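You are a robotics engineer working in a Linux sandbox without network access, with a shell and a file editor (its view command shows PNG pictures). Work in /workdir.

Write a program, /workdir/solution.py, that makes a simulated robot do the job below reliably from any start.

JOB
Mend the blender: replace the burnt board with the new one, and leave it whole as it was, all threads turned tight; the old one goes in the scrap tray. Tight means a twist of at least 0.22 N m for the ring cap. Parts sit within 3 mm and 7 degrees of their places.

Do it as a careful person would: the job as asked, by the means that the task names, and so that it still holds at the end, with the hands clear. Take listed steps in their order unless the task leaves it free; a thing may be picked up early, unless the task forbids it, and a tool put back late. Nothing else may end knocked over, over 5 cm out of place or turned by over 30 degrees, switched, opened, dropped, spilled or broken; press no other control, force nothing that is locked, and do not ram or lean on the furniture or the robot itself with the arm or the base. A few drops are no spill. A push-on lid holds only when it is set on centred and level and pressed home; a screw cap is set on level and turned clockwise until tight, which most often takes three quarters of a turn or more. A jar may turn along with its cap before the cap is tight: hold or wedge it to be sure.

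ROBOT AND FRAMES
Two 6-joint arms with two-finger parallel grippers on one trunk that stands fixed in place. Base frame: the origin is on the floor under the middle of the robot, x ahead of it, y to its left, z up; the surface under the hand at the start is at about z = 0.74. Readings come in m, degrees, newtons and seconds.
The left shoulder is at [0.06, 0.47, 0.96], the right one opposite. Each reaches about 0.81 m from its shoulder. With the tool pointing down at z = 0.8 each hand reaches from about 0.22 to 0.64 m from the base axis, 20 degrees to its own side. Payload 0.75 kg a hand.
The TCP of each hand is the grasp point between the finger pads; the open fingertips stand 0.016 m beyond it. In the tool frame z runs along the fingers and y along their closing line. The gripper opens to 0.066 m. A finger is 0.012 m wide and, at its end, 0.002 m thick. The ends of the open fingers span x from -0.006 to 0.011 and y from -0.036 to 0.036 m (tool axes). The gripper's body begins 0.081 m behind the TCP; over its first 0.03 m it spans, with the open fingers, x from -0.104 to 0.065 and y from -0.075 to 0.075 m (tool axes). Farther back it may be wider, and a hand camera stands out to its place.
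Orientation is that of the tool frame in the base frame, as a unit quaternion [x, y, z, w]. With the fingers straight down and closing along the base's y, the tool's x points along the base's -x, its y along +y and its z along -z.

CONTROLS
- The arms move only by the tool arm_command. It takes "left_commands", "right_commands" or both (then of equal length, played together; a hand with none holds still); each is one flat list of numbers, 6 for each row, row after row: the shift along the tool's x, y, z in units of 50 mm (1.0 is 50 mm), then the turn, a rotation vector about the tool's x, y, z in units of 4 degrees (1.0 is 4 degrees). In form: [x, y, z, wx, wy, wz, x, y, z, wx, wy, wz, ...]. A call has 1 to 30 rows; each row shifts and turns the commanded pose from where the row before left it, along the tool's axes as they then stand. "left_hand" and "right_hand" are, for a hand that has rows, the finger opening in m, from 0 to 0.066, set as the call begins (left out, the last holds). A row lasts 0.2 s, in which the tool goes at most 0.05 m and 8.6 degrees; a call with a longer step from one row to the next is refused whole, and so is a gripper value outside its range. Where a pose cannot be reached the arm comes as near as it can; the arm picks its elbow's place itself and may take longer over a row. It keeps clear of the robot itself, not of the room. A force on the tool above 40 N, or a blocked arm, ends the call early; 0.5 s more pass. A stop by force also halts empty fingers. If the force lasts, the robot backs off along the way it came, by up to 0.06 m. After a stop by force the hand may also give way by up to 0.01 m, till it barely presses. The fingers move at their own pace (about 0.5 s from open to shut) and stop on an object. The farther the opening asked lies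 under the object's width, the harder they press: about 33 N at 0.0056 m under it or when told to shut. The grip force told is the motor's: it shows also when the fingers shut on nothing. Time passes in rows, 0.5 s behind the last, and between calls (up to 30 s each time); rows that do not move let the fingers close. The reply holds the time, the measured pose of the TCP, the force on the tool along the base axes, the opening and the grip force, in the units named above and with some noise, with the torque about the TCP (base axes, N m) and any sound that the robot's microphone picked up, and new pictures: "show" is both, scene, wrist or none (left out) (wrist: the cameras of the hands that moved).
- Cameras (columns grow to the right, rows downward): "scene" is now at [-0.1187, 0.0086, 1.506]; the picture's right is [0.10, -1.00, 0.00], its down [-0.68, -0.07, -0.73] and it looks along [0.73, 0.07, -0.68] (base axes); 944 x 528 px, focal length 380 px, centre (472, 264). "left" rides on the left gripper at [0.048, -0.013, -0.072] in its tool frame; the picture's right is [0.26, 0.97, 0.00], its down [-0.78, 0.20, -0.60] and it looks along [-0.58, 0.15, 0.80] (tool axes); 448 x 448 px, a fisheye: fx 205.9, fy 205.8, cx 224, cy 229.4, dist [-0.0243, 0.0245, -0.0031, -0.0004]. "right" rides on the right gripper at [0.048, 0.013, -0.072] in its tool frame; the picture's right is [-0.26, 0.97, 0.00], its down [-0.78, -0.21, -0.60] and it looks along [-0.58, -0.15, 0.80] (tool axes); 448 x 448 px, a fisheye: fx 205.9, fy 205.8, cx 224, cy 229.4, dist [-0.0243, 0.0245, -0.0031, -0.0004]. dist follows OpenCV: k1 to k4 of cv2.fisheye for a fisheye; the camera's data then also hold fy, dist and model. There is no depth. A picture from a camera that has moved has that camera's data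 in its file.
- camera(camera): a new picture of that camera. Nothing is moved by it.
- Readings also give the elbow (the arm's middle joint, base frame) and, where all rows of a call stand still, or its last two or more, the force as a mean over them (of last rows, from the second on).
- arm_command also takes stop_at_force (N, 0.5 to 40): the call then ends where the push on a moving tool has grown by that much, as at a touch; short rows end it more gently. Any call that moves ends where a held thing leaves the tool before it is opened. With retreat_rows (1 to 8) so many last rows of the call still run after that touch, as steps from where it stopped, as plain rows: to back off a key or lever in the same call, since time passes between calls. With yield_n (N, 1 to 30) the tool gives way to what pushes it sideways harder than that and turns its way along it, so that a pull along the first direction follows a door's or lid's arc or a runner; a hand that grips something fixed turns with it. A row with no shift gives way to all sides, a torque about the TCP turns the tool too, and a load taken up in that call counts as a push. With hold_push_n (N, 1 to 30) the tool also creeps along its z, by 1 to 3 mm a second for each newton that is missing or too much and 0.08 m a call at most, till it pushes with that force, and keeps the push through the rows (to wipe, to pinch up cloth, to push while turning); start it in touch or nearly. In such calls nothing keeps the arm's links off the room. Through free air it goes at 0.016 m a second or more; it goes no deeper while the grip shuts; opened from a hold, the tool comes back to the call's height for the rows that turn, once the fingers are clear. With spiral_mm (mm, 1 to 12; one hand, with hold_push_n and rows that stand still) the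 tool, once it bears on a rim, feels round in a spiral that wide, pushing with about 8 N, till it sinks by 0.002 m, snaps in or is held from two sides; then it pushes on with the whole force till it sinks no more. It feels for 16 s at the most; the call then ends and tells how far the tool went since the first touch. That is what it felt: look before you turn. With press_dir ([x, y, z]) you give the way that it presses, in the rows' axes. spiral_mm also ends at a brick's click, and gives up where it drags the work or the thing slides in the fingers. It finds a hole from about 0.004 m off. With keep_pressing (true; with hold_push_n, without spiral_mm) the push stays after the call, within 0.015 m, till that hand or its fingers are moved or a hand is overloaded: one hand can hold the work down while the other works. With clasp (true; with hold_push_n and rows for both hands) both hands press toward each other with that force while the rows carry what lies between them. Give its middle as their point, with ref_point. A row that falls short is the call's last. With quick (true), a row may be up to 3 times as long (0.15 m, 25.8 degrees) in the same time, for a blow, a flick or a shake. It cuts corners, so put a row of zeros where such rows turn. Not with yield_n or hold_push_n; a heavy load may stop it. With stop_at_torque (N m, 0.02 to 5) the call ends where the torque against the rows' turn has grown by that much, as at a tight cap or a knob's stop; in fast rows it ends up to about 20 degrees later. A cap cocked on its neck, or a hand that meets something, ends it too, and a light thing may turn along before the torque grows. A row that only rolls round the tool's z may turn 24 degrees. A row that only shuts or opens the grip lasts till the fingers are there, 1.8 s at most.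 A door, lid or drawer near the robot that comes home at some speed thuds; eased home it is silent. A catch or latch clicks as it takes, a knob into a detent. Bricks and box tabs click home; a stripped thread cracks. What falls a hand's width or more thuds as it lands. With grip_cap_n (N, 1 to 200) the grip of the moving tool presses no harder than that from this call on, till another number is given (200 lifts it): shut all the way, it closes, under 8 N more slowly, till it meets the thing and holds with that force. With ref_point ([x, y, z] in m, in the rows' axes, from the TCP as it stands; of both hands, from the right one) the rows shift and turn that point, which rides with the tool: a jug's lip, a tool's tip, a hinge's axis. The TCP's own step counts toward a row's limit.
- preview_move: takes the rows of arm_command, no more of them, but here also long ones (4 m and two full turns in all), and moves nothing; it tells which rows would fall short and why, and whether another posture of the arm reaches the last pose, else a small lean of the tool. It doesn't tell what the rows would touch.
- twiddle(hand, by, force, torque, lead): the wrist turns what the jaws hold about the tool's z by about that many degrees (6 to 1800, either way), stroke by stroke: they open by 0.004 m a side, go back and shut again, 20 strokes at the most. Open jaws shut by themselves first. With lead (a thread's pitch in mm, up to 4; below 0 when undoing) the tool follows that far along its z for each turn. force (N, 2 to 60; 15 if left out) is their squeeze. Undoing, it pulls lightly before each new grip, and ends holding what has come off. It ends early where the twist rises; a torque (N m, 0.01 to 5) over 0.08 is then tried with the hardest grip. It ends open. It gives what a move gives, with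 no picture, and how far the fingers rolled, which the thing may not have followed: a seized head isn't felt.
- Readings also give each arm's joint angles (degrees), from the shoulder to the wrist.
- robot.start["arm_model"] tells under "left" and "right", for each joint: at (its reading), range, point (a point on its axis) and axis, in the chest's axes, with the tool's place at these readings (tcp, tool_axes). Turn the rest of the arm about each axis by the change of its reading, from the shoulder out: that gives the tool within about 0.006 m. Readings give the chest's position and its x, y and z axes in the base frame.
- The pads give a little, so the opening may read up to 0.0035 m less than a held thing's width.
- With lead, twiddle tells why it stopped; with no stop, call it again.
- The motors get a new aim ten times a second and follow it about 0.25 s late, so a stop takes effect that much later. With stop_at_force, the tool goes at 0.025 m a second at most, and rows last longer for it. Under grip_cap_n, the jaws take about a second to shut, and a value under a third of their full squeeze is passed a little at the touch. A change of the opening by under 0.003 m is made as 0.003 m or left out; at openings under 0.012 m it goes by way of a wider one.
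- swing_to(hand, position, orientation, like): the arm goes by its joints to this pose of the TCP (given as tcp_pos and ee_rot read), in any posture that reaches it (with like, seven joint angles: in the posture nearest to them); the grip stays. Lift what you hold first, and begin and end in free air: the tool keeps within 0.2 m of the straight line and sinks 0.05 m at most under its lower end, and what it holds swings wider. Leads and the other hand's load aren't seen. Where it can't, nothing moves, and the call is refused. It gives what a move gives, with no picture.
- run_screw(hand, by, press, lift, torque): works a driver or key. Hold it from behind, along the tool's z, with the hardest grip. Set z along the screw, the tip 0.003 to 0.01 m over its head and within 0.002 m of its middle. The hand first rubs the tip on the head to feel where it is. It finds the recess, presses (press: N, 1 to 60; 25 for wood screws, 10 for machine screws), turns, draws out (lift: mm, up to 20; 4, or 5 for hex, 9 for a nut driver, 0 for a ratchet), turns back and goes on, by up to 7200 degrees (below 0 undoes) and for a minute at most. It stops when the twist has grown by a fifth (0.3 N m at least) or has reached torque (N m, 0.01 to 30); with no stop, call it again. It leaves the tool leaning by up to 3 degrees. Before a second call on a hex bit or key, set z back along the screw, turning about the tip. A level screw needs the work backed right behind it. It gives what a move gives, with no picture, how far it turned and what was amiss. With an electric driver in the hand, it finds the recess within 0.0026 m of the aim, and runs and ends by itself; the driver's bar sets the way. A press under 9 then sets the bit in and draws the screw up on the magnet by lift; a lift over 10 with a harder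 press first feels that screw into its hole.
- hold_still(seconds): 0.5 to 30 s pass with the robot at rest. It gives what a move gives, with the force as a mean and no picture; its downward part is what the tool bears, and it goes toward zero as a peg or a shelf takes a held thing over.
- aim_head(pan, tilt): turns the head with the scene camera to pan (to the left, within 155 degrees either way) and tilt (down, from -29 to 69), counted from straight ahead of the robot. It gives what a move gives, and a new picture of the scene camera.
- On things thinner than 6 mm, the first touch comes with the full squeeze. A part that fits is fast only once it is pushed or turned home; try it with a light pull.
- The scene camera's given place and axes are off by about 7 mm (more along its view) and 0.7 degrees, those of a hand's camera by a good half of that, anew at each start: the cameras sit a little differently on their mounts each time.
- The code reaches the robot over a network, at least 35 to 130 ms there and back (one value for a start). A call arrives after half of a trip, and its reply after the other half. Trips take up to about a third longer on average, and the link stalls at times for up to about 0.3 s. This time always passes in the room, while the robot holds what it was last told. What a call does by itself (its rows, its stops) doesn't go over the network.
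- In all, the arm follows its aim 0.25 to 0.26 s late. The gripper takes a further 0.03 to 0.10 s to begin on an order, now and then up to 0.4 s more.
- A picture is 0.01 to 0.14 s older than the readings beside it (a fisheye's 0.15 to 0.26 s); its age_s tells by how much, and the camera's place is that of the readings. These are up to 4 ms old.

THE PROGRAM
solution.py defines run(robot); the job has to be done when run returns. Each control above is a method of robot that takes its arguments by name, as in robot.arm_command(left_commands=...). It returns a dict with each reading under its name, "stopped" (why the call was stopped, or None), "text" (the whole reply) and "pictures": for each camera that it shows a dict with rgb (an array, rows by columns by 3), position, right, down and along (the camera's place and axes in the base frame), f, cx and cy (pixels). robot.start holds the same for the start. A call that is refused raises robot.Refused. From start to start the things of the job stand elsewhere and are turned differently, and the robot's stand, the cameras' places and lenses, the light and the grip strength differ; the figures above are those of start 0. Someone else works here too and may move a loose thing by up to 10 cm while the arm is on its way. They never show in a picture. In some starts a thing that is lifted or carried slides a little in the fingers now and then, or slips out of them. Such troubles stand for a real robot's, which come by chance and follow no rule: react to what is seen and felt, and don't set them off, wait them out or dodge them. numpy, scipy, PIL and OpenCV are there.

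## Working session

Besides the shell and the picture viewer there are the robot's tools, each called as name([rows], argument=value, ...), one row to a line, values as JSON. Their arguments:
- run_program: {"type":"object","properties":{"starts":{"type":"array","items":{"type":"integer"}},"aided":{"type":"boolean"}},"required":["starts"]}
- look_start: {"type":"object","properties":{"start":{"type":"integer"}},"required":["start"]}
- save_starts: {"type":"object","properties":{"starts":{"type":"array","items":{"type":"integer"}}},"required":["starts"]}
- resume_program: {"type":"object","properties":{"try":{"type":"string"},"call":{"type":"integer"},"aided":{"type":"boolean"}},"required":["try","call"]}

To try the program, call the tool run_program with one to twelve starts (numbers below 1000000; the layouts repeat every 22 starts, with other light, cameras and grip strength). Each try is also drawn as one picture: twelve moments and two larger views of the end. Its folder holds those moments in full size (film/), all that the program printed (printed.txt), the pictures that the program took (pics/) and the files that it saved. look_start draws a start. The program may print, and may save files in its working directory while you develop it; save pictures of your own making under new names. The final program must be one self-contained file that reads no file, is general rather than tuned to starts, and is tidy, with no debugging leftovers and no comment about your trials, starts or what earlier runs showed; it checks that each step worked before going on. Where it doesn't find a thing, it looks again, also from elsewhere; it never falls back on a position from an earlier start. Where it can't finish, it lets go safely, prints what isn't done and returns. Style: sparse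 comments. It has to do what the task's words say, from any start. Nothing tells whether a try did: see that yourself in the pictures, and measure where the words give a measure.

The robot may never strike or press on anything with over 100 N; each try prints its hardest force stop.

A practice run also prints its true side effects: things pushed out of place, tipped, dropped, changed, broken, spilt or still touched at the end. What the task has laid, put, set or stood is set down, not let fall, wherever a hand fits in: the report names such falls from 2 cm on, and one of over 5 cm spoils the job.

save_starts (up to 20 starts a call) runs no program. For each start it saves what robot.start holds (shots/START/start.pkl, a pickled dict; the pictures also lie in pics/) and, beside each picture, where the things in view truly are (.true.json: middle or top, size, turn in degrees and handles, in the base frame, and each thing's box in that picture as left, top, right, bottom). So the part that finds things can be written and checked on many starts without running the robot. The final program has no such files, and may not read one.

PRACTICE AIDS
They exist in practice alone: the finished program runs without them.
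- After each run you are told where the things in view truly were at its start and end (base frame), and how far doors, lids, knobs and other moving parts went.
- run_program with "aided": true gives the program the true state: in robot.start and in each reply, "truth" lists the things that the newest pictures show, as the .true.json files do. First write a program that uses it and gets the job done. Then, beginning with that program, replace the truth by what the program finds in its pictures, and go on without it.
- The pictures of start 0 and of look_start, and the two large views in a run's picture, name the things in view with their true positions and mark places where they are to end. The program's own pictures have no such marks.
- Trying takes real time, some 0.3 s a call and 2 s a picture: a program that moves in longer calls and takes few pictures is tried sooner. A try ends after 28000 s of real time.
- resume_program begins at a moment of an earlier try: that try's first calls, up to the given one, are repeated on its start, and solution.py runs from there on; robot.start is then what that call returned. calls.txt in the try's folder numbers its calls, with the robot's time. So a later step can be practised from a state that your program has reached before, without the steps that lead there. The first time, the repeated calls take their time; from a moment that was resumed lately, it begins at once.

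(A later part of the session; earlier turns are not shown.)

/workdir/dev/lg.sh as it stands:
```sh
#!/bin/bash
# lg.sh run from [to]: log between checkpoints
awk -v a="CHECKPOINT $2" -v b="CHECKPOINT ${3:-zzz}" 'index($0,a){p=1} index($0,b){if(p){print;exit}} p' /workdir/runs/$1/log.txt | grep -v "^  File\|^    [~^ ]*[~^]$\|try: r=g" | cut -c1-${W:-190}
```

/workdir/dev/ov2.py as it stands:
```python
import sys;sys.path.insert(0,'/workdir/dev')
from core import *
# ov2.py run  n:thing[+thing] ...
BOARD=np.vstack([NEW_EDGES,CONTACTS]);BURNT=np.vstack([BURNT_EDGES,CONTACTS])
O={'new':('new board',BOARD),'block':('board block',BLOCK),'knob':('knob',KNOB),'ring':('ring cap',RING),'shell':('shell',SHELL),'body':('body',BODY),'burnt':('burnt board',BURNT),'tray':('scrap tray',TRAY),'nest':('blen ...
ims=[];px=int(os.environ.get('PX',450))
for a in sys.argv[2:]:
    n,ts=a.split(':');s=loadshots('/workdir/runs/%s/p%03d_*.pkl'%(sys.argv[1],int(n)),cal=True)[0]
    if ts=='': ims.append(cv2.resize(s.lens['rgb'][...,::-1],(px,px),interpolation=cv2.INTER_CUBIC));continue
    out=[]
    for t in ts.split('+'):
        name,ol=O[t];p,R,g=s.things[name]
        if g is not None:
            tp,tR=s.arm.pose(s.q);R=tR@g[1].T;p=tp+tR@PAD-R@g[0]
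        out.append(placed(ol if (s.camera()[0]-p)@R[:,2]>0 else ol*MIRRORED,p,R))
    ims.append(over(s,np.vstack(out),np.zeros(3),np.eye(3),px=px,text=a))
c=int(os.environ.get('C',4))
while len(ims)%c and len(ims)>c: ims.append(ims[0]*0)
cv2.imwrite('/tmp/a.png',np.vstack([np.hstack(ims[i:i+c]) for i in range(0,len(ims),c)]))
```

```bash
cd /workdir && W=170 dev/lg.sh 054_start0 fit_board
```

```text
== CHECKPOINT fit_board call 539 t 1144.2 real 315 cpu 6
inspect body (421.3 68.5 873.2)[yaw 6.7 z [ 0.3 -0.  89.7]] 
  travel -> l (412.4 78.4 942.1) err (1.9 -0.1 13.4) q [48. 24. 78. -1. 62.  3.]
  grip -> l (0.066,) 0.0658 0.1N
  pic 19
  travel -> l (420.5 126.4 966.8) err (2.0 -0.5 3.8) q [ 34.  18.  88.  28.  61. 162.]
  pic 20
  search [('0.55', '(423.3 68.5 873.2)', 6)]
  refine 0.70 moved (-1.5 -0.4 -1.0) [-0.1 -0.3  0.8]
inspect -> True body (421.8 68.1 872.2)[yaw 6.8 z [ 0.2 -0.1 89.7]] TRUE [0.42, 0.07, 0.854] yaw -87.0 tilt 0 z [0.746, 0.963]
find board block
  travel -> r (330.5 -542.5 1080.0) err (2.7 -0.8 -3.2) q [-14. -13. 101.   0.  94.  -1.]
  inspect board block (481.7 269.6 758.7)[yaw -0.3 z [ 0.3 -0.  89.7]] TRUE [0.48, 0.27, 0.748] yaw -91.0 tilt 0 z [0.74, 0.757]
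    travel -> l (460.0 284.7 865.6) err (0.2 -1.4 -4.8) q [ 25.  17. 108.  -0.  40.  62.]
    grip -> l (0.066,) 0.0658 0.0N
    pic 21
    travel -> l (474.8 302.0 820.6) err (4.5 -1.3 9.4) q [ 11.  23. 111.  44.  38. -32.]
    pic 22
    search [('0.53', '(481.7 268.6 758.7)', 0)]
    refine 0.72 moved (0.2 -0.7 -0.6) [-0.2 -0.1 -0.8]
  inspect -> True board block (481.9 267.9 758.1)[yaw -0.8 z [ 0.1 -0.2 89.8]] TRUE [0.48, 0.27, 0.748] yaw -91.0 tilt 0 z [0.74, 0.757]
find -> None board block (481.9 267.9 758.1)[yaw -0.8 z [ 0.1 -0.2 89.8]] TRUE [0.48, 0.27, 0.748] yaw -91.0 tilt 0 z [0.74, 0.757]
take new board (481.9 267.9 773.1)[yaw 179.2 z [-89.8   0.2  -0.1]] TRUE [0.484, 0.27, 0.771] yaw 89.0 tilt 0 z [0.745, 0.797]
  travel -> l (486.5 267.9 843.7) err (3.1 -0.3 11.7) q [25. 30. 87. -1. 62. 27.]
  grip -> l (0.048,) 0.0479 0.1N
  line -> l (486.5 267.9 835.7) err (-0.6 0.9 -1.7) F [-1.7, 1.2, 1.9] Tz 0.01
  pic 23
  glance board block (481.9 267.9 758.1)[yaw -0.8 z [ 0.1 -0.2 89.8]] TRUE [0.48, 0.27, 0.748] yaw -91.0 tilt 0 z [0.74, 0.757]
    refine 0.80 moved (-0.0 0.1 0.5) [ 0.  -0.  -0.1]
  glance -> None board block (481.9 268.0 758.6)[yaw -0.9 z [ 0.2 -0.1 89.8]] TRUE [0.48, 0.27, 0.748] yaw -91.0 tilt 0 z [0.74, 0.757]
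  line -> l (486.4 268.1 822.1) err (-0.9 -0.9 -0.4) F [0.8, 0.7, 3.8] Tz 0.02
  lower (486.4 268.1 804.1)
    line -> l (486.4 268.1 818.7) err (-0.1 -0.8 0.7) F [1.0, -0.6, 3.5] Tz 0.03
    line -> l (486.4 268.1 815.7) err (0.8 -1.1 0.7) F [1.2, -1.6, 2.9] Tz -0.04
    line -> l (486.4 268.1 812.7) err (-0.5 0.2 -1.6) F [-4.6, 1.2, 2.5] Tz -0.03
    line -> l (486.4 268.1 808.1) err (-0.5 -0.1 0.6) F [0.2, -1.2, 2.7] Tz -0.06
    line -> l (486.4 268.1 805.1) err (0.5 0.5 0.6) F [2.7, -1.1, 2.3] Tz -0.02
    line -> l (486.4 268.1 804.1) err (0.1 0.4 0.5) F [-0.9, 0.1, 2.8] Tz 0.03
  lower -> (0.5)
  grip -> l (0,) 0.0290 33.0N
take -> None new board (481.9 268.0 773.6)[yaw 179.2 z [-89.8   0.2  -0.1]] TRUE [0.484, 0.27, 0.771] yaw 89.0 tilt 1 z [0.745, 0.798]
line -> l (486.4 268.4 839.7) err (-0.8 0.6 0.2) F [-3.2, -0.3, -6.4] Tz -0.03
check_hold new board grasp (-19.5 -0.4 -1.0)
  pic 24
  refine 1.00 moved (0.8 -0.2 -0.0) [ 0.3 -1.9  1.2]
  refine 0.30 moved (3.3 -0.2 -7.6) [ 1.  -2.7  1.2]
  refine 0.98 moved (-2.6 -0.1 -0.1) [  0.2 -11.9   1.2]
check_hold ->  new board (482.1 269.0 809.2)[yaw 178.8 z [-87.7   1.3   1.9]] TRUE [0.484, 0.271, 0.807] yaw 89.0 tilt 1 z [0.781, 0.833] grasp (-19.5 0.3 0.5)
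travel -> l (367.3 62.2 955.1) err (1.0 0.7 -7.0) q [  52.   33.   63.    1.   85. -118.]
line -> l (406.1 66.9 955.3) err (-0.3 0.1 -2.4) F [-11.8, 12.6, -4.5] Tz 0.04
check_hold new board grasp (-19.5 0.3 0.5)
  pic 25
  refine 0.68 moved (0.7 0.3 1.2) [-0.2  0.6 -0.3]
  refine 0.33 moved (-1.0 -0.2 -3.6) [-0.5  1.  -3.2]
  refine 0.33 moved (4.3 0.5 8.4) [ 0.1 -0.6  0.8]
check_hold ->  new board (409.1 67.3 923.1)[yaw 7.2 z [-89.6  -0.1  -0.4]] TRUE [0.403, 0.069, 0.92] yaw -82.0 tilt 1 z [0.894, 0.946] grasp (-18.4 0.1 -0.4)
glance body (421.8 68.1 872.2)[yaw 6.8 z [ 0.2 -0.1 89.7]] TRUE [0.42, 0.07, 0.854] yaw -87.0 tilt 0 z [0.746, 0.963]
  refine 0.77 moved (0.2 -0.4 0.2) [0.  0.  0.4]
glance -> None body (421.9 67.7 872.4)[yaw 7.2 z [ 0.2 -0.1 89.8]] TRUE [0.42, 0.07, 0.854] yaw -87.0 tilt 0 z [0.746, 0.963]
seat new board grasp (-18.4 0.1 -0.4)
  line -> l (411.1 66.8 946.3) err (0.4 0.4 -0.7) F [-2.2, 2.8, 1.5] Tz 0.02
  lower (411.2 66.7 929.3)
    line -> l (411.3 66.6 942.6) err (1.0 -0.9 2.0) F [1.9, -2.3, 3.5] Tz -0.01
    line -> l (411.5 66.4 939.6) err (0.2 -0.6 4.6) F [-6.5, 7.3, 2.8] Tz 0.03
    line -> l (411.7 66.2 936.6) err (0.0 -0.2 7.6) F [-0.2, 0.7, 10.0] Tz 0.02
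  lower -> (14.9)
  line -> l (411.2 66.7 952.3) err (0.4 -0.2 5.5) F [-5.4, 5.4, -6.3] Tz 0.03
  check_hold new board grasp (-18.4 0.1 -0.4)
    pic 26
    refine 0.78 moved (-0.2 0.1 -0.6) [ 0.2 -0.2  0.3]
    refine 0.25 moved (0.1 0.1 -4.2) [10.8 -4.9  0.2]
    refine 0.30 moved (4.3 0.7 8.3) [ 0.1 -2.3 -0. ]
  check_hold ->  new board (415.5 66.5 927.7)[yaw 7.0 z [-89.5   0.    0.5]] TRUE [0.409, 0.068, 0.925] yaw -82.0 tilt 1 z [0.899, 0.952] grasp (-18.9 0.3 -0.1)
  glance body (421.9 67.7 874.3)[yaw 7.2 z [ 0.2 -0.1 89.8]] TRUE [0.42, 0.07, 0.854] yaw -87.0 tilt 0 z [0.746, 0.963]
    refine 0.64 moved (0.2 0.5 -0.0) [-0.  -0.  -1.1]
  glance -> None body (422.1 68.2 874.3)[yaw 6.2 z [ 0.3 -0.1 89.7]] TRUE [0.42, 0.07, 0.854] yaw -87.0 tilt 0 z [0.746, 0.963]
  line -> l (411.4 67.8 948.8) err (1.2 0.5 3.8) F [4.8, -6.6, 4.6] Tz 0.01
  line -> l (411.3 67.9 948.8) err (1.0 0.2 2.2) F [6.4, -7.5, 3.3] Tz 0.00
  line -> l (411.3 67.9 948.8) err (1.1 0.0 0.8) F [7.4, -6.3, 4.3] Tz -0.04
  lower (411.2 68.1 931.8)
    line -> l (411.3 67.9 946.6) err (-1.6 -0.4 -1.9) F [8.3, -9.1, 3.0] Tz 0.04
    line -> l (411.3 68.0 941.6) err (-0.7 -0.7 2.4) F [1.2, -1.7, 6.2] Tz 0.02
    line -> l (411.2 68.1 938.6) err (0.2 -0.5 5.3) F [6.6, -8.9, 17.0] Tz 0.08
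  lower -> (12.2)
  line -> l (411.2 68.1 954.8) err (-0.8 0.3 -3.7) F [-11.2, 14.3, -5.1] Tz 0.03
  check_hold new board grasp (-18.9 0.3 -0.1)
    pic 27
    refine 0.73 moved (-0.5 0.1 -0.7) [-0.1  0.3  0.3]
    refine 0.31 moved (-0.6 -0.1 -6.2) [ 0.2 -3.9 -0.5]
    refine 0.47 moved (3.1 0.5 2.8) [-0.9 -5.6 -0.7]
  check_hold ->  new board (413.6 68.7 919.7)[yaw 6.4 z [-89.1   0.8  -0.4]] TRUE [0.408, 0.07, 0.918] yaw -83.0 tilt 2 z [0.892, 0.944] grasp (-19.7 0.4 0.2)
  glance body (422.1 68.2 874.9)[yaw 6.2 z [ 0.3 -0.1 89.7]] TRUE [0.42, 0.07, 0.854] yaw -87.0 tilt 0 z [0.746, 0.963]
    refine 0.62 moved (0.1 -0.0 -0.1) [ 0.  -0.1 -0.2]
  glance -> None body (422.2 68.2 874.7)[yaw 5.9 z [ 0.4 -0.  89.6]] TRUE [0.42, 0.07, 0.854] yaw -87.0 tilt 0 z [0.746, 0.963]
  line -> l (412.3 66.7 949.9) err (0.7 0.2 0.1) F [3.5, -3.0, 4.4] Tz 0.05
  lower (412.0 67.1 932.9)
    line -> l (412.4 66.6 947.1) err (0.2 0.1 -2.2) F [-7.6, 7.1, -0.3] Tz -0.01
    line -> l (412.8 66.2 941.9) err (-0.2 0.1 2.1) F [-3.1, 4.1, 7.2] Tz 0.02
    line -> l (412.7 66.3 938.9) err (1.1 -0.5 4.7) F [9.0, -8.3, 18.4] Tz 0.05
  lower -> (10.7)
  line -> l (412.0 67.1 955.9) err (0.2 0.4 -2.0) F [-0.4, 1.2, -6.2] Tz -0.01
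  check_hold new board grasp (-19.7 0.4 0.2)
    pic 28
    refine 0.80 moved (-0.1 0.4 1.2) [0.3 1.6 0. ]
    refine 0.25 moved (-1.5 0.4 -8.2) [ 2.7 -5.   2.2]
    refine 0.51 moved (4.0 0.9 5.3) [-0.2 -4.8 -0.3]
  check_hold ->  new board (414.8 67.3 924.3)[yaw 5.5 z [-88.4   0.2  -1.5]] TRUE [0.408, 0.069, 0.922] yaw -84.0 tilt 2 z [0.895, 0.948] grasp (-18.4 0.1 -0.2)
  glance body (422.2 68.2 874.6)[yaw 5.9 z [ 0.4 -0.  89.6]] TRUE [0.42, 0.07, 0.854] yaw -87.0 tilt 0 z [0.746, 0.963]
    refine 0.67 moved (0.0 0.1 -0.0) [ 0.  -0.1 -0.6]
  glance -> None body (422.2 68.3 874.6)[yaw 5.3 z [ 0.5 -0.  89.5]] TRUE [0.42, 0.07, 0.854] yaw -87.0 tilt 0 z [0.746, 0.963]
  line -> l (412.8 67.4 948.4) err (-0.5 -0.5 -0.1) F [7.0, -7.6, 3.9] Tz -0.04
  lower (411.8 68.5 931.4)
    line -> l (412.7 67.5 945.4) err (-1.0 -0.3 -0.2) F [7.9, -8.2, 2.6] Tz 0.01
    line -> l (412.6 67.6 942.1) err (-0.5 -0.4 1.3) F [3.9, -4.7, 4.2] Tz -0.02
    line -> l (412.6 67.6 939.1) err (-0.1 -0.7 4.2) F [8.6, -9.7, 12.1] Tz 0.04
  lower -> (11.9)
  line -> l (411.8 68.5 954.4) err (1.2 1.3 -1.9) F [7.5, -8.4, -0.7] Tz 0.01
  check_hold new board grasp (-18.4 0.1 -0.2)
    pic 29
    refine 0.75 moved (-0.5 0.2 -1.6) [-0.4 -0.6  0.5]
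    refine 0.33 moved (-1.6 0.1 -5.4) [ 2.1  0.1 -1.1]
    refine 0.27 moved (3.2 0.5 5.7) [-0.1 -3.6  0.1]
  check_hold ->  new board (416.5 69.9 921.2)[yaw 5.8 z [-88.6   0.9   1. ]] TRUE [0.411, 0.072, 0.92] yaw -84.0 tilt 1 z [0.894, 0.946] grasp (-20.0 0.5 0.5)
  glance body (422.2 68.3 875.0)[yaw 5.3 z [ 0.5 -0.  89.5]] TRUE [0.42, 0.07, 0.854] yaw -87.0 tilt 0 z [0.746, 0.963]
    refine 0.67 moved (0.4 0.1 -0.1) [0.  0.1 0.1]
  glance -> None body (422.6 68.4 874.9)[yaw 5.4 z [ 0.4  0.  89.6]] TRUE [0.42, 0.07, 0.854] yaw -87.0 tilt 0 z [0.746, 0.963]
  line -> l (411.5 67.8 950.4) err (0.3 0.9 -2.1) F [-4.9, 4.5, 1.2] Tz 0.03
  line -> l (411.6 67.6 950.4) err (0.5 1.0 -1.0) F [-11.6, 11.7, -4.6] Tz 0.02
  lower (411.1 68.1 933.3)
    line -> l (411.8 67.4 946.4) err (0.9 -0.0 0.2) F [-6.1, 7.6, -0.3] Tz -0.01
    line -> l (411.9 67.3 943.3) err (0.6 -0.4 0.3) F [4.6, -5.5, 9.7] Tz 0.02
    line -> l (412.0 67.1 940.3) err (0.6 -0.5 3.2) F [4.1, -3.2, 12.3] Tz 0.00
  lower -> (10.1)
  line -> l (411.1 68.1 956.3) err (-1.0 0.6 -0.2) F [11.2, -11.6, 1.2] Tz -0.01
  check_hold new board grasp (-20.0 0.5 0.5)
    pic 30
    refine 0.80 moved (0.2 0.3 0.9) [ 0.4  0.4 -0.2]
    refine 0.40 moved (-3.2 -0.2 -3.5) [3.2 5.2 1.4]
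    refine 0.20 moved (3.4 0.1 10.5) [ 0.5  2.  -0.9]
  check_hold ->  new board (413.4 68.3 925.6)[yaw 4.8 z [-89.7   0.1  -0.3]] TRUE [0.407, 0.07, 0.924] yaw -85.0 tilt 2 z [0.897, 0.95] grasp (-19.1 0.4 0.2)
  glance body (422.6 68.4 874.4)[yaw 5.4 z [ 0.4  0.  89.6]] TRUE [0.42, 0.07, 0.854] yaw -87.0 tilt 0 z [0.746, 0.963]
    refine 0.70 moved (-0.3 -0.4 -0.0) [ 0.  -0.1 -0.9]
  glance -> None body (422.3 68.0 874.4)[yaw 4.5 z [ 0.5  0.  89.5]] TRUE [0.42, 0.07, 0.854] yaw -87.0 tilt 0 z [0.746, 0.963]
  line -> l (412.9 66.9 949.0) err (-0.5 0.3 -0.6) F [-5.3, 5.8, 0.6] Tz 0.04
  lower (412.6 67.2 932.0)
    line -> l (413.1 66.6 945.4) err (0.0 -0.4 -0.6) F [-3.4, 4.0, 0.0] Tz 0.03
    line -> l (413.3 66.4 941.8) err (0.2 -0.7 1.2) F [-1.1, 1.5, 2.7] Tz 0.06
    line -> l (413.5 66.2 938.8) err (-0.1 -0.0 2.9) F [-10.5, 12.1, 0.3] Tz -0.03
    line -> l (413.5 66.2 935.8) err (0.5 -0.8 2.2) F [2.8, -3.4, 6.3] Tz -0.06
    line -> l (413.4 66.2 932.8) err (0.1 -0.8 1.5) F [1.2, 0.4, 5.3] Tz -0.12
    line -> l (413.4 66.3 929.8) err (0.7 -0.5 2.3) F [5.6, -7.5, 13.4] Tz -0.13
    line -> l (413.4 66.4 926.7) err (1.0 -0.5 5.0) F [4.8, -4.6, 16.9] Tz -0.12
  lower -> (-0.2)
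seat -> -0.00022963985989951034 new board (413.4 68.3 925.6)[yaw 4.8 z [-89.7   0.1  -0.3]] TRUE [0.411, 0.068, 0.899] yaw -86.0 tilt 2 z [0.873, 0.926] grasp (-19.1 0.4 
check_hold new board grasp (-19.1 0.4 0.2)
  pic 31
  refine 0.38 moved (-0.4 0.3 0.1) [-0.3  1.3 -0.4]
  refine 0.24 moved (-2.0 0.2 -2.7) [5.9 3.1 1.5]
  refine 0.15 moved (1.3 0.1 2.3) [-6.4  0.  -0. ]
check_hold ->  new board (418.1 65.4 901.4)[yaw 3.8 z [-89.2   0.7   0.4]] TRUE [0.411, 0.068, 0.9] yaw -86.0 tilt 2 z [0.873, 0.926] grasp (-19.1 0.6 0.2)
let_go new board grasp (-19.1 0.6 0.2)
  grip -> l (0.045,) 0.0448 0.1N
  line -> l (414.6 65.7 962.5) err (-0.0 0.3 0.7) F [-2.1, 2.2, -6.6] Tz -0.02
let_go -> None new board (418.2 65.4 901.6)[yaw 3.7 z [-89.2   0.7   0.4]] TRUE [0.409, 0.069, 0.899] yaw -87.0 tilt 2 z [0.873, 0.925]
pic 32
== CHECKPOINT fit_shell call 624 t 1291.7 real 361 cpu 8
find shell
  travel -> r (330.5 -542.5 1080.0) err (1.3 -0.5 -2.0) q [-14. -13. 101.   0.  94.  -1.]
  inspect shell (341.1 489.1 815.0)[yaw 4.1 z [ 0.  0. 90.]] TRUE [0.34, 0.491, 0.777] yaw -35.0 tilt 0 z [0.74, 0.815]
    travel -> l (327.7 505.9 881.8) err (1.4 0.4 -0.2) q [-17.  -9. 139.  18.  45.  61.]
    grip -> l (0.066,) 0.0658 0.2N
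    pic 33
    travel -> l (340.2 484.2 885.0) err (-1.4 -0.1 1.4) q [  -3.   -4.  131.   -1.   54. -101.]
    pic 34
    search [('0.29', '(343.1 489.1 815.0)', 0)]
    refine 0.92 moved (-0.2 -0.4 -0.8) [-0.1 -0.1  0. ]
  inspect -> True shell (342.9 488.7 814.2)[yaw 4.1 z [ 0.1 -0.1 89.9]] TRUE [0.34, 0.491, 0.777] yaw -35.0 tilt 0 z [0.74, 0.815]
find -> None shell (342.9 488.7 814.2)[yaw 4.1 z [ 0.1 -0.1 89.9]] TRUE [0.34, 0.491, 0.777] yaw -35.0 tilt 0 z [0.74, 0.815]
take shell (342.9 488.7 814.2)[yaw 4.1 z [ 0.1 -0.1 89.9]] TRUE [0.34, 0.491, 0.777] yaw -35.0 tilt 0 z [0.74, 0.815]
  travel -> l (343.2 488.7 854.2) err (1.5 -0.4 -1.6) q [ -4.  -6. 144.  -1.  27.   2.]
  grip -> l (0.066,) 0.0658 0.0N
  line -> l (343.2 488.7 846.2) err (1.1 0.1 1.1) F [1.8, -0.7, 5.6] Tz 0.02
  pic 35
  glance shell (342.9 488.7 814.2)[yaw 4.1 z [ 0.1 -0.1 89.9]] TRUE [0.34, 0.491, 0.777] yaw -35.0 tilt 0 z [0.74, 0.815]
    refine 0.83 moved (-0.6 0.3 1.7) [-0.  -0.3  0. ]
  glance -> None shell (342.2 489.0 815.9)[yaw 4.1 z [ 0.4 -0.1 89.6]] TRUE [0.34, 0.491, 0.777] yaw -35.0 tilt 0 z [0.74, 0.815]
  line -> l (342.5 489.1 833.9) err (1.3 0.1 0.4) F [2.2, 1.0, 5.1] Tz 0.02
  lower (342.5 489.1 815.9)
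    line -> l (342.5 489.1 831.3) err (0.4 0.1 0.9) F [1.8, 1.5, 5.1] Tz -0.01
    line -> l (342.5 489.1 828.3) err (0.5 -0.2 -0.3) F [-0.3, -0.6, 4.8] Tz 0.02
    line -> l (342.5 489.1 825.1) err (-0.0 -0.2 0.9) F [2.5, 0.2, 5.1] Tz 0.05
    line -> l (342.5 489.1 822.1) err (0.7 -0.0 0.4) F [1.8, 0.0, 4.8] Tz 0.00
    line -> l (342.5 489.1 819.1) err (0.7 0.0 0.6) F [2.6, 0.9, 5.6] Tz 0.00
    line -> l (342.5 489.1 816.1) err (1.3 -0.4 0.2) F [1.8, -0.4, 5.3] Tz -0.05
  lower -> (0.3)
  grip -> l (0,) 0.0511 32.8N
take -> None shell (342.2 489.0 815.9)[yaw 4.1 z [ 0.4 -0.1 89.6]] TRUE [0.34, 0.491, 0.778] yaw -35.0 tilt 0 z [0.74, 0.815]
line -> l (343.8 489.1 856.0) err (-2.5 -0.5 -1.1) F [-0.3, 0.1, -8.7] Tz 0.02
travel -> l (423.3 66.8 1056.6) err (-0.6 1.8 6.1) q [48. 27. 53. -1. 84.  2.]
line -> l (423.1 67.0 1051.6) err (0.5 0.5 -1.8) F [7.9, -8.6, 5.2] Tz 0.04
check_hold shell grasp (1.3 -0.1 -11.9)
  pic 36
  refine 0.73 moved (-1.4 1.0 2.1) [-0.  -0.1  0. ]
  refine 0.19 moved (-0.1 -0.6 0.3) [-0.  -0.1 -0. ]
  refine 0.11 moved (-0.5 1.7 2.0) [ 0.  -0.1  0. ]
  refine 0.74 moved (-1.2 0.8 5.8) [ 0.  -0.2  0. ]
check_hold ->  shell (421.3 69.6 1051.3)[yaw -47.9 z [ 0.6 -0.1 89.4]] TRUE [0.421, 0.07, 1.011] yaw -87.0 tilt 0 z [0.974, 1.049] grasp (2.6 0.3 -13.7)
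lower (424.5 66.1 941.7)
  line -> l (423.9 66.8 1042.6) err (0.3 1.0 0.1) F [-5.5, 7.5, -5.0] Tz -0.06
  line -> l (424.5 66.1 1035.6) err (0.9 0.1 -2.3) F [4.1, -3.1, 4.3] Tz -0.02
  line -> l (424.9 65.7 1026.3) err (0.2 -0.4 -1.4) F [3.9, -4.0, 3.7] Tz -0.04
  line -> l (425.0 65.6 1017.9) err (0.0 -0.2 -1.0) F [4.3, -5.2, 4.1] Tz 0.01
  line -> l (425.0 65.5 1009.9) err (0.7 0.1 0.6) F [-2.2, 3.3, 0.3] Tz -0.02
  line -> l (425.0 65.5 1002.9) err (-0.1 -0.0 -0.7) F [3.3, -3.5, 4.8] Tz 0.01
  line -> l (425.0 65.6 995.2) err (0.0 -0.2 2.0) F [-2.7, 3.0, -1.1] Tz -0.04
  line -> l (424.9 65.6 988.2) err (-0.2 0.3 1.4) F [3.0, -3.4, 4.7] Tz -0.02
  line -> l (424.8 65.7 981.2) err (0.2 -0.3 1.4) F [3.2, -4.5, 3.9] Tz 0.01
  line -> l (424.7 65.9 974.2) err (-0.5 0.7 -0.2) F [2.7, -4.0, 4.1] Tz 0.03
  line -> l (424.5 66.1 967.1) err (-0.6 -0.2 0.7) F [3.5, -3.3, 3.1] Tz 0.01
  line -> l (424.5 66.1 963.7) err (0.1 -0.0 0.4) F [1.6, -2.8, 4.1] Tz 0.01
lower -> (22.4)
check_hold shell grasp (2.6 0.3 -13.7)
  pic 37
  refine 0.73 moved (-0.5 -0.0 0.4) [0.  0.1 0. ]
  refine 0.21 moved (0.7 -1.7 -1.2) [-0.   0.3  0. ]
  refine 0.35 moved (-2.3 1.5 4.1) [-0.  -0.6 -0. ]
  refine 0.73 moved (-0.3 -0.2 4.1) [ 0.  -0.1  0. ]
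check_hold ->  shell (422.0 68.7 965.7)[yaw -48.0 z [-0.2  0.  89.8]] TRUE [0.422, 0.069, 0.925] yaw -87.0 tilt 1 z [0.887, 0.963] grasp (3.0 0.4 -14.1)
seat shell grasp (3.0 0.4 -14.1)
  line -> l (424.4 66.2 953.4) err (0.3 0.1 -0.0) F [7.0, -7.0, 2.1] Tz -0.02
  lower (424.8 65.8 941.3)
    line -> l (424.6 66.0 950.3) err (0.4 -0.1 -0.2) F [2.0, -0.9, 4.6] Tz -0.01
    line -> l (424.7 65.9 947.2) err (-0.1 0.0 1.3) F [-4.8, 6.1, 1.8] Tz 0.00
    line -> l (424.8 65.8 944.2) err (0.1 -0.6 1.4) F [2.7, -2.3, 5.6] Tz 0.00
    line -> l (424.8 65.8 941.2) err (-0.2 -0.5 1.7) F [3.0, -3.2, 6.4] Tz 0.03
    line -> l (424.8 65.8 938.2) err (0.1 -0.7 4.3) F [-2.6, 2.9, 5.0] Tz 0.02
    line -> l (424.8 65.8 935.2) err (0.6 -1.2 7.1) F [-2.0, 2.9, 7.8] Tz -0.01
  lower -> (0.8)
seat -> 0.0008464613803025904 shell (422.0 68.7 965.7)[yaw -48.0 z [-0.2  0.  89.8]] TRUE [0.422, 0.068, 0.904] yaw -87.0 tilt 2 z [0.865, 0.943] grasp (3.0 0.4 -14.1)
let_go shell grasp (3.0 0.4 -14.1)
  grip -> l (0.066,) 0.0661 0.0N
  line -> l (425.8 64.6 982.1) err (-0.8 -0.1 0.2) F [-1.0, 2.0, -6.3] Tz -0.01
let_go -> None shell (422.7 66.9 944.1)[yaw -48.1 z [ 0.6  0.  89.4]] TRUE [0.42, 0.07, 0.903] yaw -87.0 tilt 0 z [0.866, 0.941]
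pic 38
glance shell (422.7 66.9 944.1)[yaw -48.1 z [ 0.6  0.  89.4]] TRUE [0.42, 0.07, 0.903] yaw -87.0 tilt 0 z [0.866, 0.941]
  refine 0.85 moved (-2.1 2.6 0.1) [ 0. -0.  0.]
glance -> None shell (420.7 69.4 944.2)[yaw -48.1 z [ 0.7  0.  89.3]] TRUE [0.42, 0.07, 0.903] yaw -87.0 tilt 0 z [0.866, 0.941]
== CHECKPOINT fit_ring call 679 t 1388.6 real 390 cpu 9
find ring cap
  travel -> r (330.5 -542.5 1080.0) err (0.6 -0.8 -1.1) q [-14. -13. 101.   0.  94.  -1.]
  inspect ring cap (460.6 550.0 752.0)[yaw 11.3 z [ 0.  0. 90.]] TRUE [0.458, 0.553, 0.746] yaw 144.0 tilt 0 z [0.74, 0.752]
    travel -> l (445.1 564.9 818.8) err (1.3 -1.2 -5.8) q [-20.  20. 117.  19.  37.  64.]
    grip -> l (0.066,) 0.0661 0.0N
    pic 39
    travel -> l (460.3 545.0 822.0) err (0.1 2.0 5.3) q [ -11.   22.  106.   -1.   51. -102.]
    pic 40
    search [('0.66', '(461.6 550.0 752.0)', 0)]
    refine 0.76 moved (-0.2 0.0 0.9) [-0.  -0.1  0. ]
  inspect -> True ring cap (461.4 550.0 752.9)[yaw 11.3 z [ 0.1 -0.  89.9]] TRUE [0.458, 0.553, 0.746] yaw 144.0 tilt 0 z [0.74, 0.752]
find -> None ring cap (461.4 550.0 752.9)[yaw 11.3 z [ 0.1 -0.  89.9]] TRUE [0.458, 0.553, 0.746] yaw 144.0 tilt 0 z [0.74, 0.752]
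take ring cap (461.4 550.0 752.9)[yaw 11.3 z [ 0.  0. 90.]] TRUE [0.458, 0.553, 0.746] yaw 144.0 tilt 0 z [0.74, 0.752]
  travel -> l (463.4 550.4 799.8) err (4.8 0.3 7.7) q [-11.  22. 112.  -1.  37.   2.]
  grip -> l (0.066,) 0.0661 0.1N
  line -> l (463.4 550.4 791.8) err (0.3 0.4 0.5) F [0.8, -0.4, 3.2] Tz 0.00
  pic 41
  glance ring cap (461.4 550.0 752.9)[yaw 11.3 z [ 0.  0. 90.]] TRUE [0.458, 0.553, 0.746] yaw 144.0 tilt 0 z [0.74, 0.752]
    refine 0.93 moved (-0.6 -0.5 1.0) [-0. -0.  0.]
  glance -> None ring cap (460.8 549.5 753.9)[yaw 11.3 z [ 0. -0. 90.]] TRUE [0.458, 0.553, 0.746] yaw 144.0 tilt 0 z [0.74, 0.752]
  line -> l (462.7 549.9 778.8) err (2.0 0.2 1.8) F [2.7, 1.7, 4.9] Tz 0.03
  line -> l (462.7 549.9 778.8) err (1.6 0.5 0.8) F [3.4, -0.1, 4.0] Tz -0.05
  lower (462.7 549.9 760.8)
    line -> l (462.7 549.9 776.5) err (0.6 0.2 0.5) F [2.0, 0.0, 3.6] Tz -0.03
    line -> l (462.7 549.9 773.5) err (-1.1 -0.1 -0.1) F [-0.2, 0.3, 3.8] Tz 0.00
    line -> l (462.7 549.9 770.4) err (0.4 0.2 -0.6) F [3.6, 0.1, 4.0] Tz 0.02
    line -> l (462.7 549.9 766.8) err (0.6 0.4 1.0) F [2.6, 0.6, 3.7] Tz 0.00
    line -> l (462.7 549.9 763.8) err (-0.1 0.3 0.4) F [0.6, -0.1, 4.0] Tz -0.01
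    line -> l (462.7 549.9 760.8) err (-0.3 0.4 -0.5) F [-0.8, 0.8, 3.4] Tz -0.01
  lower -> (-0.5)
  grip -> l (0,) 0.0508 33.2N
take -> None ring cap (460.8 549.5 753.9)[yaw 11.3 z [ 0. -0. 90.]] TRUE [0.458, 0.553, 0.746] yaw 144.0 tilt 0 z [0.74, 0.752]
line -> l (462.2 550.4 800.3) err (-1.8 -0.3 -1.5) F [-1.2, -0.6, -5.4] Tz 0.01
travel -> l (422.1 68.7 1004.6) err (-0.2 0.0 6.8) q [48. 33. 52. -1. 87.  2.]
line -> l (422.1 68.7 999.6) err (0.1 0.3 1.8) F [6.9, -7.6, 4.7] Tz 0.00
check_hold ring cap grasp (-0.4 0.6 -5.5)
  pic 42
  refine 0.65 moved (0.0 -0.0 0.5) [-0.   0.1  0. ]
  refine 0.65 moved (-2.6 2.9 0.4) [-0.   0.1  0. ]
  refine 0.24 moved (-1.7 -0.2 3.2) [-0.  -0.5 -0. ]
  refine 0.70 moved (0.2 -0.3 3.9) [-0.  -0.2 -0. ]
check_hold ->  ring cap (421.4 69.8 995.0)[yaw -48.2 z [ 0.4 -0.1 89.6]] TRUE [0.419, 0.072, 0.988] yaw 85.0 tilt 0 z [0.982, 0.994] grasp (-0.8 0.0 -5.4)
seat ring cap grasp (-0.8 0.0 -5.4)
  line -> l (421.4 68.6 990.8) err (0.9 0.3 2.6) F [6.9, -6.7, 4.2] Tz 0.00
  line -> l (421.5 68.5 990.8) err (-0.5 1.5 -5.4) F [-5.6, 6.1, -2.2] Tz -0.02
  line -> l (421.5 68.5 990.7) err (-0.2 0.9 -4.1) F [-8.7, 10.9, -6.2] Tz -0.03
  line -> l (421.5 68.5 990.7) err (-0.0 0.7 -2.4) F [-8.9, 11.0, -6.0] Tz -0.02
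  lower (421.5 68.5 966.8)
    line -> l (421.7 68.3 985.4) err (1.1 -0.9 4.3) F [-4.8, 6.3, -0.4] Tz -0.01
    line -> l (421.9 68.0 982.4) err (0.5 -0.5 2.7) F [-3.9, 4.9, 0.1] Tz -0.02
    line -> l (421.9 68.1 979.4) err (0.6 -1.1 -2.2) F [-0.6, 0.6, 0.9] Tz 0.06
    line -> l (421.5 68.5 974.2) err (0.4 0.2 2.6) F [11.9, -14.6, 2.3] Tz -0.01
    line -> l (421.4 68.6 971.2) err (0.3 -0.3 2.4) F [11.6, -12.6, 3.3] Tz -0.03
    line -> l (421.3 68.7 968.2) err (0.2 -0.1 1.6) F [12.1, -13.0, 3.7] Tz -0.01
    line -> l (421.3 68.7 965.2) err (0.3 -0.6 2.7) F [11.9, -11.2, 2.3] Tz 0.06
    line -> l (421.3 68.7 962.3) err (0.6 -0.9 4.1) F [10.7, -11.4, 2.9] Tz 0.00
    line -> l (421.2 68.8 959.3) err (0.6 -0.5 4.8) F [10.3, -12.5, 6.0] Tz 0.00
    line -> l (421.2 68.9 958.8) err (1.2 -1.5 5.0) F [10.6, -11.2, 6.6] Tz 0.00
    line -> l (421.1 68.9 958.8) err (1.2 -1.5 4.9) F [8.9, -11.9, 6.8] Tz 0.02
    line -> l (421.5 68.5 958.8) err (1.0 -1.1 5.1) F [-8.9, 10.6, 0.4] Tz 0.00
    line -> l (421.5 68.5 958.8) err (0.9 -0.9 5.1) F [-3.5, 3.3, 3.9] Tz 0.01
  lower -> (-2.9)
seat -> -0.0029082999165132815 ring cap (421.4 69.8 995.0)[yaw -48.2 z [ 0.4 -0.1 89.6]] TRUE [0.42, 0.07, 0.951] yaw 85.0 tilt 0 z [0.945, 0.957] grasp (-0.8 0.0 -5.4)
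line -> l (421.5 68.5 966.8) err (0.2 0.4 -2.5) F [-8.5, 8.4, -5.4] Tz 0.02
wind -> 0 -20 off (0.9 1.2 -3.0) F [1.9, 0.1, 0.5] Tz 0.02 T6 -0.00 lag6 0.4 w 0.0508
wind -> -20 -40 off (1.8 0.8 -3.1) F [-2.4, 1.7, -0.4] Tz 0.05 T6 -0.03 lag6 0.3 w 0.0508
wind -> -40 -60 off (2.2 1.3 -3.1) F [-8.2, 9.6, -6.5] Tz 0.07 T6 0.00 lag6 0.4 w 0.0508
grip -> l (0.066,) 0.0658 0.0N
wind -> -60 60 off (-0.8 -0.5 -0.3) F [-8.7, 10.2, -3.8] Tz -0.02 T6 -0.00 lag6 -0.2 w 0.0658
line -> l (422.6 69.8 966.9) err (-0.7 -0.4 0.3) F [10.0, -13.2, 3.2] Tz 0.03
grip -> l (0,) 0.0508 33.0N
wind -> 60 20 off (0.2 -0.2 0.3) F [10.5, -14.2, 2.4] Tz 0.08 T6 -0.04 lag6 0.5 w 0.0508
wind -> 20 -20 off (1.0 0.6 0.4) F [-11.1, 11.0, 0.1] Tz 0.01 T6 0.01 lag6 0.1 w 0.0508
wind -> -20 -60 off (1.8 0.1 0.1) F [-12.0, 12.0, -0.9] Tz 0.11 T6 -0.04 lag6 0.3 w 0.0508
grip -> l (0.066,) 0.0658 0.1N
wind -> -60 60 off (-0.2 0.0 -1.4) F [-10.1, 13.5, -5.1] Tz -0.09 T6 0.06 lag6 -0.3 w 0.0658
line -> l (422.6 69.8 966.5) err (-0.4 -0.0 0.6) F [10.0, -12.4, 2.9] Tz -0.01
grip -> l (0,) 0.0508 33.1N
wind -> 60 20 off (-0.3 0.4 0.4) F [12.5, -13.8, 2.6] Tz 0.06 T6 -0.02 lag6 0.6 w 0.0508
wind -> 20 -20 off (1.1 0.3 0.5) F [-10.6, 12.4, 0.1] Tz 0.00 T6 0.02 lag6 0.1 w 0.0508
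wind -> -20 -60 off (1.4 0.5 0.4) F [-11.3, 11.1, 0.2] Tz 0.08 T6 -0.02 lag6 0.2 w 0.0508
grip -> l (0.066,) 0.0658 0.1N
wind -> -60 60 off (0.1 0.2 -2.0) F [-10.8, 13.8, -4.5] Tz -0.06 T6 0.02 lag6 -0.2 w 0.0658
line -> l (422.7 69.7 966.1) err (0.0 0.4 1.2) F [-7.0, 10.3, -5.7] Tz -0.03
grip -> l (0,) 0.0508 33.1N
wind -> 60 20 off (0.6 1.4 1.1) F [12.1, -13.0, 3.1] Tz 0.07 T6 -0.01 lag6 0.6 w 0.0508
wind -> 20 -20 off (1.5 0.7 1.1) F [-0.9, 0.4, 4.0] Tz 0.03 T6 0.01 lag6 0.1 w 0.0508
wind -> -20 -60 off (2.3 -0.3 1.1) F [-6.7, 7.1, -0.8] Tz 0.07 T6 -0.00 lag6 0.1 w 0.0508
grip -> l (0.066,) 0.0658 0.1N
wind -> -60 60 off (-1.0 -0.0 -2.0) F [-10.6, 13.2, -4.1] Tz -0.07 T6 0.04 lag6 -0.3 w 0.0658
line -> l (422.6 69.8 965.7) err (-0.7 0.0 -1.2) F [7.4, -10.8, 0.8] Tz 0.03
grip -> l (0,) 0.0508 32.9N
wind -> 60 20 off (0.9 0.3 -0.9) F [12.6, -13.1, 2.5] Tz 0.07 T6 -0.03 lag6 0.4 w 0.0508
wind -> 20 -20 off (1.9 0.9 -0.9) F [-1.9, 1.5, 1.4] Tz 0.05 T6 -0.03 lag6 0.4 w 0.0508
wind -> -20 -60 off (2.2 1.2 -0.9) F [-11.0, 11.3, 2.2] Tz 0.10 T6 -0.02 lag6 0.2 w 0.0508
grip -> l (0.066,) 0.0658 0.1N
wind -> -60 60 off (-0.7 -0.4 -2.0) F [-11.0, 12.7, -4.7] Tz -0.12 T6 0.08 lag6 -0.2 w 0.0658
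line -> l (422.6 69.8 965.3) err (-0.1 -0.1 -1.4) F [4.1, -7.2, -1.9] Tz -0.01
grip -> l (0,) 0.0508 32.7N
wind -> 60 20 off (-0.2 -0.1 -1.4) F [12.3, -14.9, 1.4] Tz 0.07 T6 -0.04 lag6 0.7 w 0.0508
wind -> 20 -20 off (0.6 1.2 -1.2) F [-9.8, 10.7, 0.6] Tz 0.08 T6 -0.06 lag6 0.4 w 0.0508
wind -> -20 -60 off (2.0 0.4 -1.4) F [-11.0, 11.5, 0.5] Tz 0.09 T6 0.00 lag6 0.1 w 0.0508
grip -> l (0.066,) 0.0658 0.1N
wind -> -60 60 off (-0.1 -0.8 -1.5) F [-10.9, 13.4, -5.1] Tz -0.03 T6 -0.01 lag6 -0.4 w 0.0658
line -> l (422.6 69.8 964.8) err (0.0 0.2 -0.1) F [-2.9, 3.3, -3.7] Tz -0.01
grip -> l (0,) 0.0508 33.1N
wind -> 60 20 off (0.5 0.8 -0.2) F [9.2, -10.5, -0.5] Tz 0.06 T6 -0.03 lag6 0.5 w 0.0508
wind -> 20 -20 off (1.5 1.2 -0.2) F [-8.3, 7.2, 0.1] Tz 0.04 T6 0.02 lag6 0.2 w 0.0508
wind -> -20 -60 off (1.5 0.2 -0.3) F [-9.7, 8.3, 0.1] Tz 0.10 T6 -0.02 lag6 0.1 w 0.0508
grip -> l (0.066,) 0.0658 0.1N
wind -> -60 60 off (-1.0 0.5 -2.0) F [-10.2, 13.1, -3.6] Tz -0.07 T6 0.03 lag6 -0.4 w 0.0658
line -> l (422.6 69.8 964.4) err (-0.5 -0.0 1.0) F [7.5, -9.6, 0.0] Tz 0.02
grip -> l (0,) 0.0508 33.2N
wind -> 60 20 off (-0.3 0.2 1.5) F [11.7, -14.6, 4.3] Tz 0.15 T6 -0.12 lag6 0.4 w 0.0508
wind -> 20 -20 off (0.4 0.6 1.2) F [-6.8, 8.0, 0.0] Tz 0.08 T6 -0.09 lag6 0.6 w 0.0508
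wind -> -20 -60 off (1.0 0.4 1.2) F [-11.5, 10.6, 0.2] Tz 0.09 T6 -0.08 lag6 0.5 w 0.0508
grip -> l (0.066,) 0.0658 0.0N
wind -> -60 60 off (0.1 0.1 -1.7) F [-10.2, 13.4, -4.2] Tz -0.04 T6 0.00 lag6 -0.5 w 0.0658
line -> l (422.6 69.8 964.0) err (-0.3 -0.2 -0.2) F [-1.2, 2.6, -5.7] Tz -0.07
grip -> l (0,) 0.0508 33.2N
wind -> 60 20 off (0.4 1.1 0.1) F [11.2, -11.8, 1.4] Tz 0.07 T6 -0.02 lag6 0.0 w 0.0508
wind -> 20 -20 off (0.8 1.1 0.1) F [-3.4, 4.3, 0.4] Tz 0.05 T6 -0.04 lag6 0.6 w 0.0508
wind -> -20 -60 off (1.7 0.2 -0.1) F [-10.5, 10.9, -0.6] Tz 0.04 T6 0.04 lag6 0.3 w 0.0508
grip -> l (0.066,) 0.0658 0.1N
wind -> -60 60 off (-0.5 0.0 -1.7) F [-10.1, 13.2, -4.2] Tz -0.08 T6 0.04 lag6 0.0 w 0.0658
line -> l (422.6 69.8 963.6) err (1.0 0.5 -0.6) F [3.5, -6.1, -1.0] Tz 0.05
grip -> l (0,) 0.0508 33.2N
wind -> 60 20 off (0.6 0.4 -0.3) F [8.0, -10.2, -0.6] Tz 0.05 T6 -0.02 lag6 0.1 w 0.0508
wind -> 20 -20 off (1.5 1.0 -0.3) F [-1.8, 0.9, 3.0] Tz 0.35 T6 -0.32 lag6 1.2 w 0.0508
wind -> -20 -60 off (3.1 3.8 -0.5) F [-11.7, 14.4, 0.0] Tz 0.66 T6 -0.61 lag6 2.4 w 0.0504
let_go ring cap grasp (-0.8 4.8 -5.4)
  grip -> l (0.066,) 0.0661 0.0N
  line -> l (423.6 71.2 998.2) err (-0.6 -0.0 -0.6) F [-12.3, 12.9, -6.7] Tz 0.03
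let_go -> None ring cap (420.7 69.2 956.8)[yaw -48.1 z [ 0.4 -0.2 89.6]] TRUE [0.42, 0.07, 0.947] yaw 57.0 tilt 0 z [0.941, 0.953]
pic 43
glance ring cap (420.7 69.2 956.8)[yaw -48.1 z [ 0.4 -0.2 89.6]] TRUE [0.42, 0.07, 0.947] yaw 57.0 tilt 0 z [0.941, 0.953]
  refine 0.84 moved (2.0 0.9 -0.4) [-0.1  0.1  0. ]
glance -> None ring cap (422.7 70.1 956.4)[yaw -48.1 z [ 0.3 -0.3 89.6]] TRUE [0.42, 0.07, 0.947] yaw 57.0 tilt 0 z [0.941, 0.953]
== CHECKPOINT fit_knob call 826 t 1682.4 real 492 cpu 10
find knob
  travel -> r (330.5 -542.5 1080.0) err (0.1 -0.5 0.2) q [-14. -13. 101.   0.  94.  -1.]
  inspect knob (430.5 460.2 753.0)[yaw -1.5 z [ 0.  0. 90.]] TRUE [0.427, 0.462, 0.746] yaw -43.0 tilt 0 z [0.74, 0.753]
    travel -> l (418.7 478.2 819.8) err (1.2 -0.6 -3.2) q [ -8.  14. 125.  21.  35.  60.]
    grip -> l (0.066,) 0.0661 0.0N
    pic 44
    travel -> l (429.1 455.4 823.0) err (0.5 1.8 5.7) q [   2.   17.  116.   -1.   47. -102.]
    pic 45
    search [('0.70', '(429.5 459.2 753.0)', 0)]
    refine 0.97 moved (0.3 0.4 -0.3) [ 0.  0. -0.]
  inspect -> True knob (429.8 459.6 752.7)[yaw -1.5 z [-0.  0. 90.]] TRUE [0.427, 0.462, 0.746] yaw -43.0 tilt 0 z [0.74, 0.753]
find -> None knob (429.8 459.6 752.7)[yaw -1.5 z [-0.  0. 90.]] TRUE [0.427, 0.462, 0.746] yaw -43.0 tilt 0 z [0.74, 0.753]
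take knob (429.8 459.6 752.7)[yaw -1.6 z [ 0.  0. 90.]] TRUE [0.427, 0.462, 0.746] yaw -43.0 tilt 0 z [0.74, 0.753]
  travel -> l (431.7 459.5 800.5) err (4.5 0.4 7.7) q [  2.  17. 121.  -1.  33.   3.]
  grip -> l (0.055999999999999994,) 0.0560 0.0N
  line -> l (431.7 459.5 792.5) err (1.5 -0.2 1.9) F [2.2, -0.5, 4.2] Tz 0.04
  pic 46
  glance knob (429.8 459.6 752.7)[yaw -1.6 z [ 0.  0. 90.]] TRUE [0.352, 0.445, 0.746] yaw -41.0 tilt 0 z [0.74, 0.753]
    refine 0.04 moved (-2.1 -1.3 -0.1) [-0. -0. -0.]
Traceback (most recent call last):
core.Trouble: the knob is not where it was

pic 47
```

```bash
cd /workdir
python dev/ov2.py 054_start0 19:body 20:body 25:body+new 31:body+new && cp /tmp/a.png /tmp/a1.png && python dev/ov2.py 053_start9 14:body 15:body 16:body+burnt 16: && python -c "
import cv2,numpy as np
cv2.imwrite('/tmp/a.png',np.vstack([cv2.imread('/tmp/a1.png'),cv2.imread('/tmp/a.png')]))"
```

```text
(no output)
```

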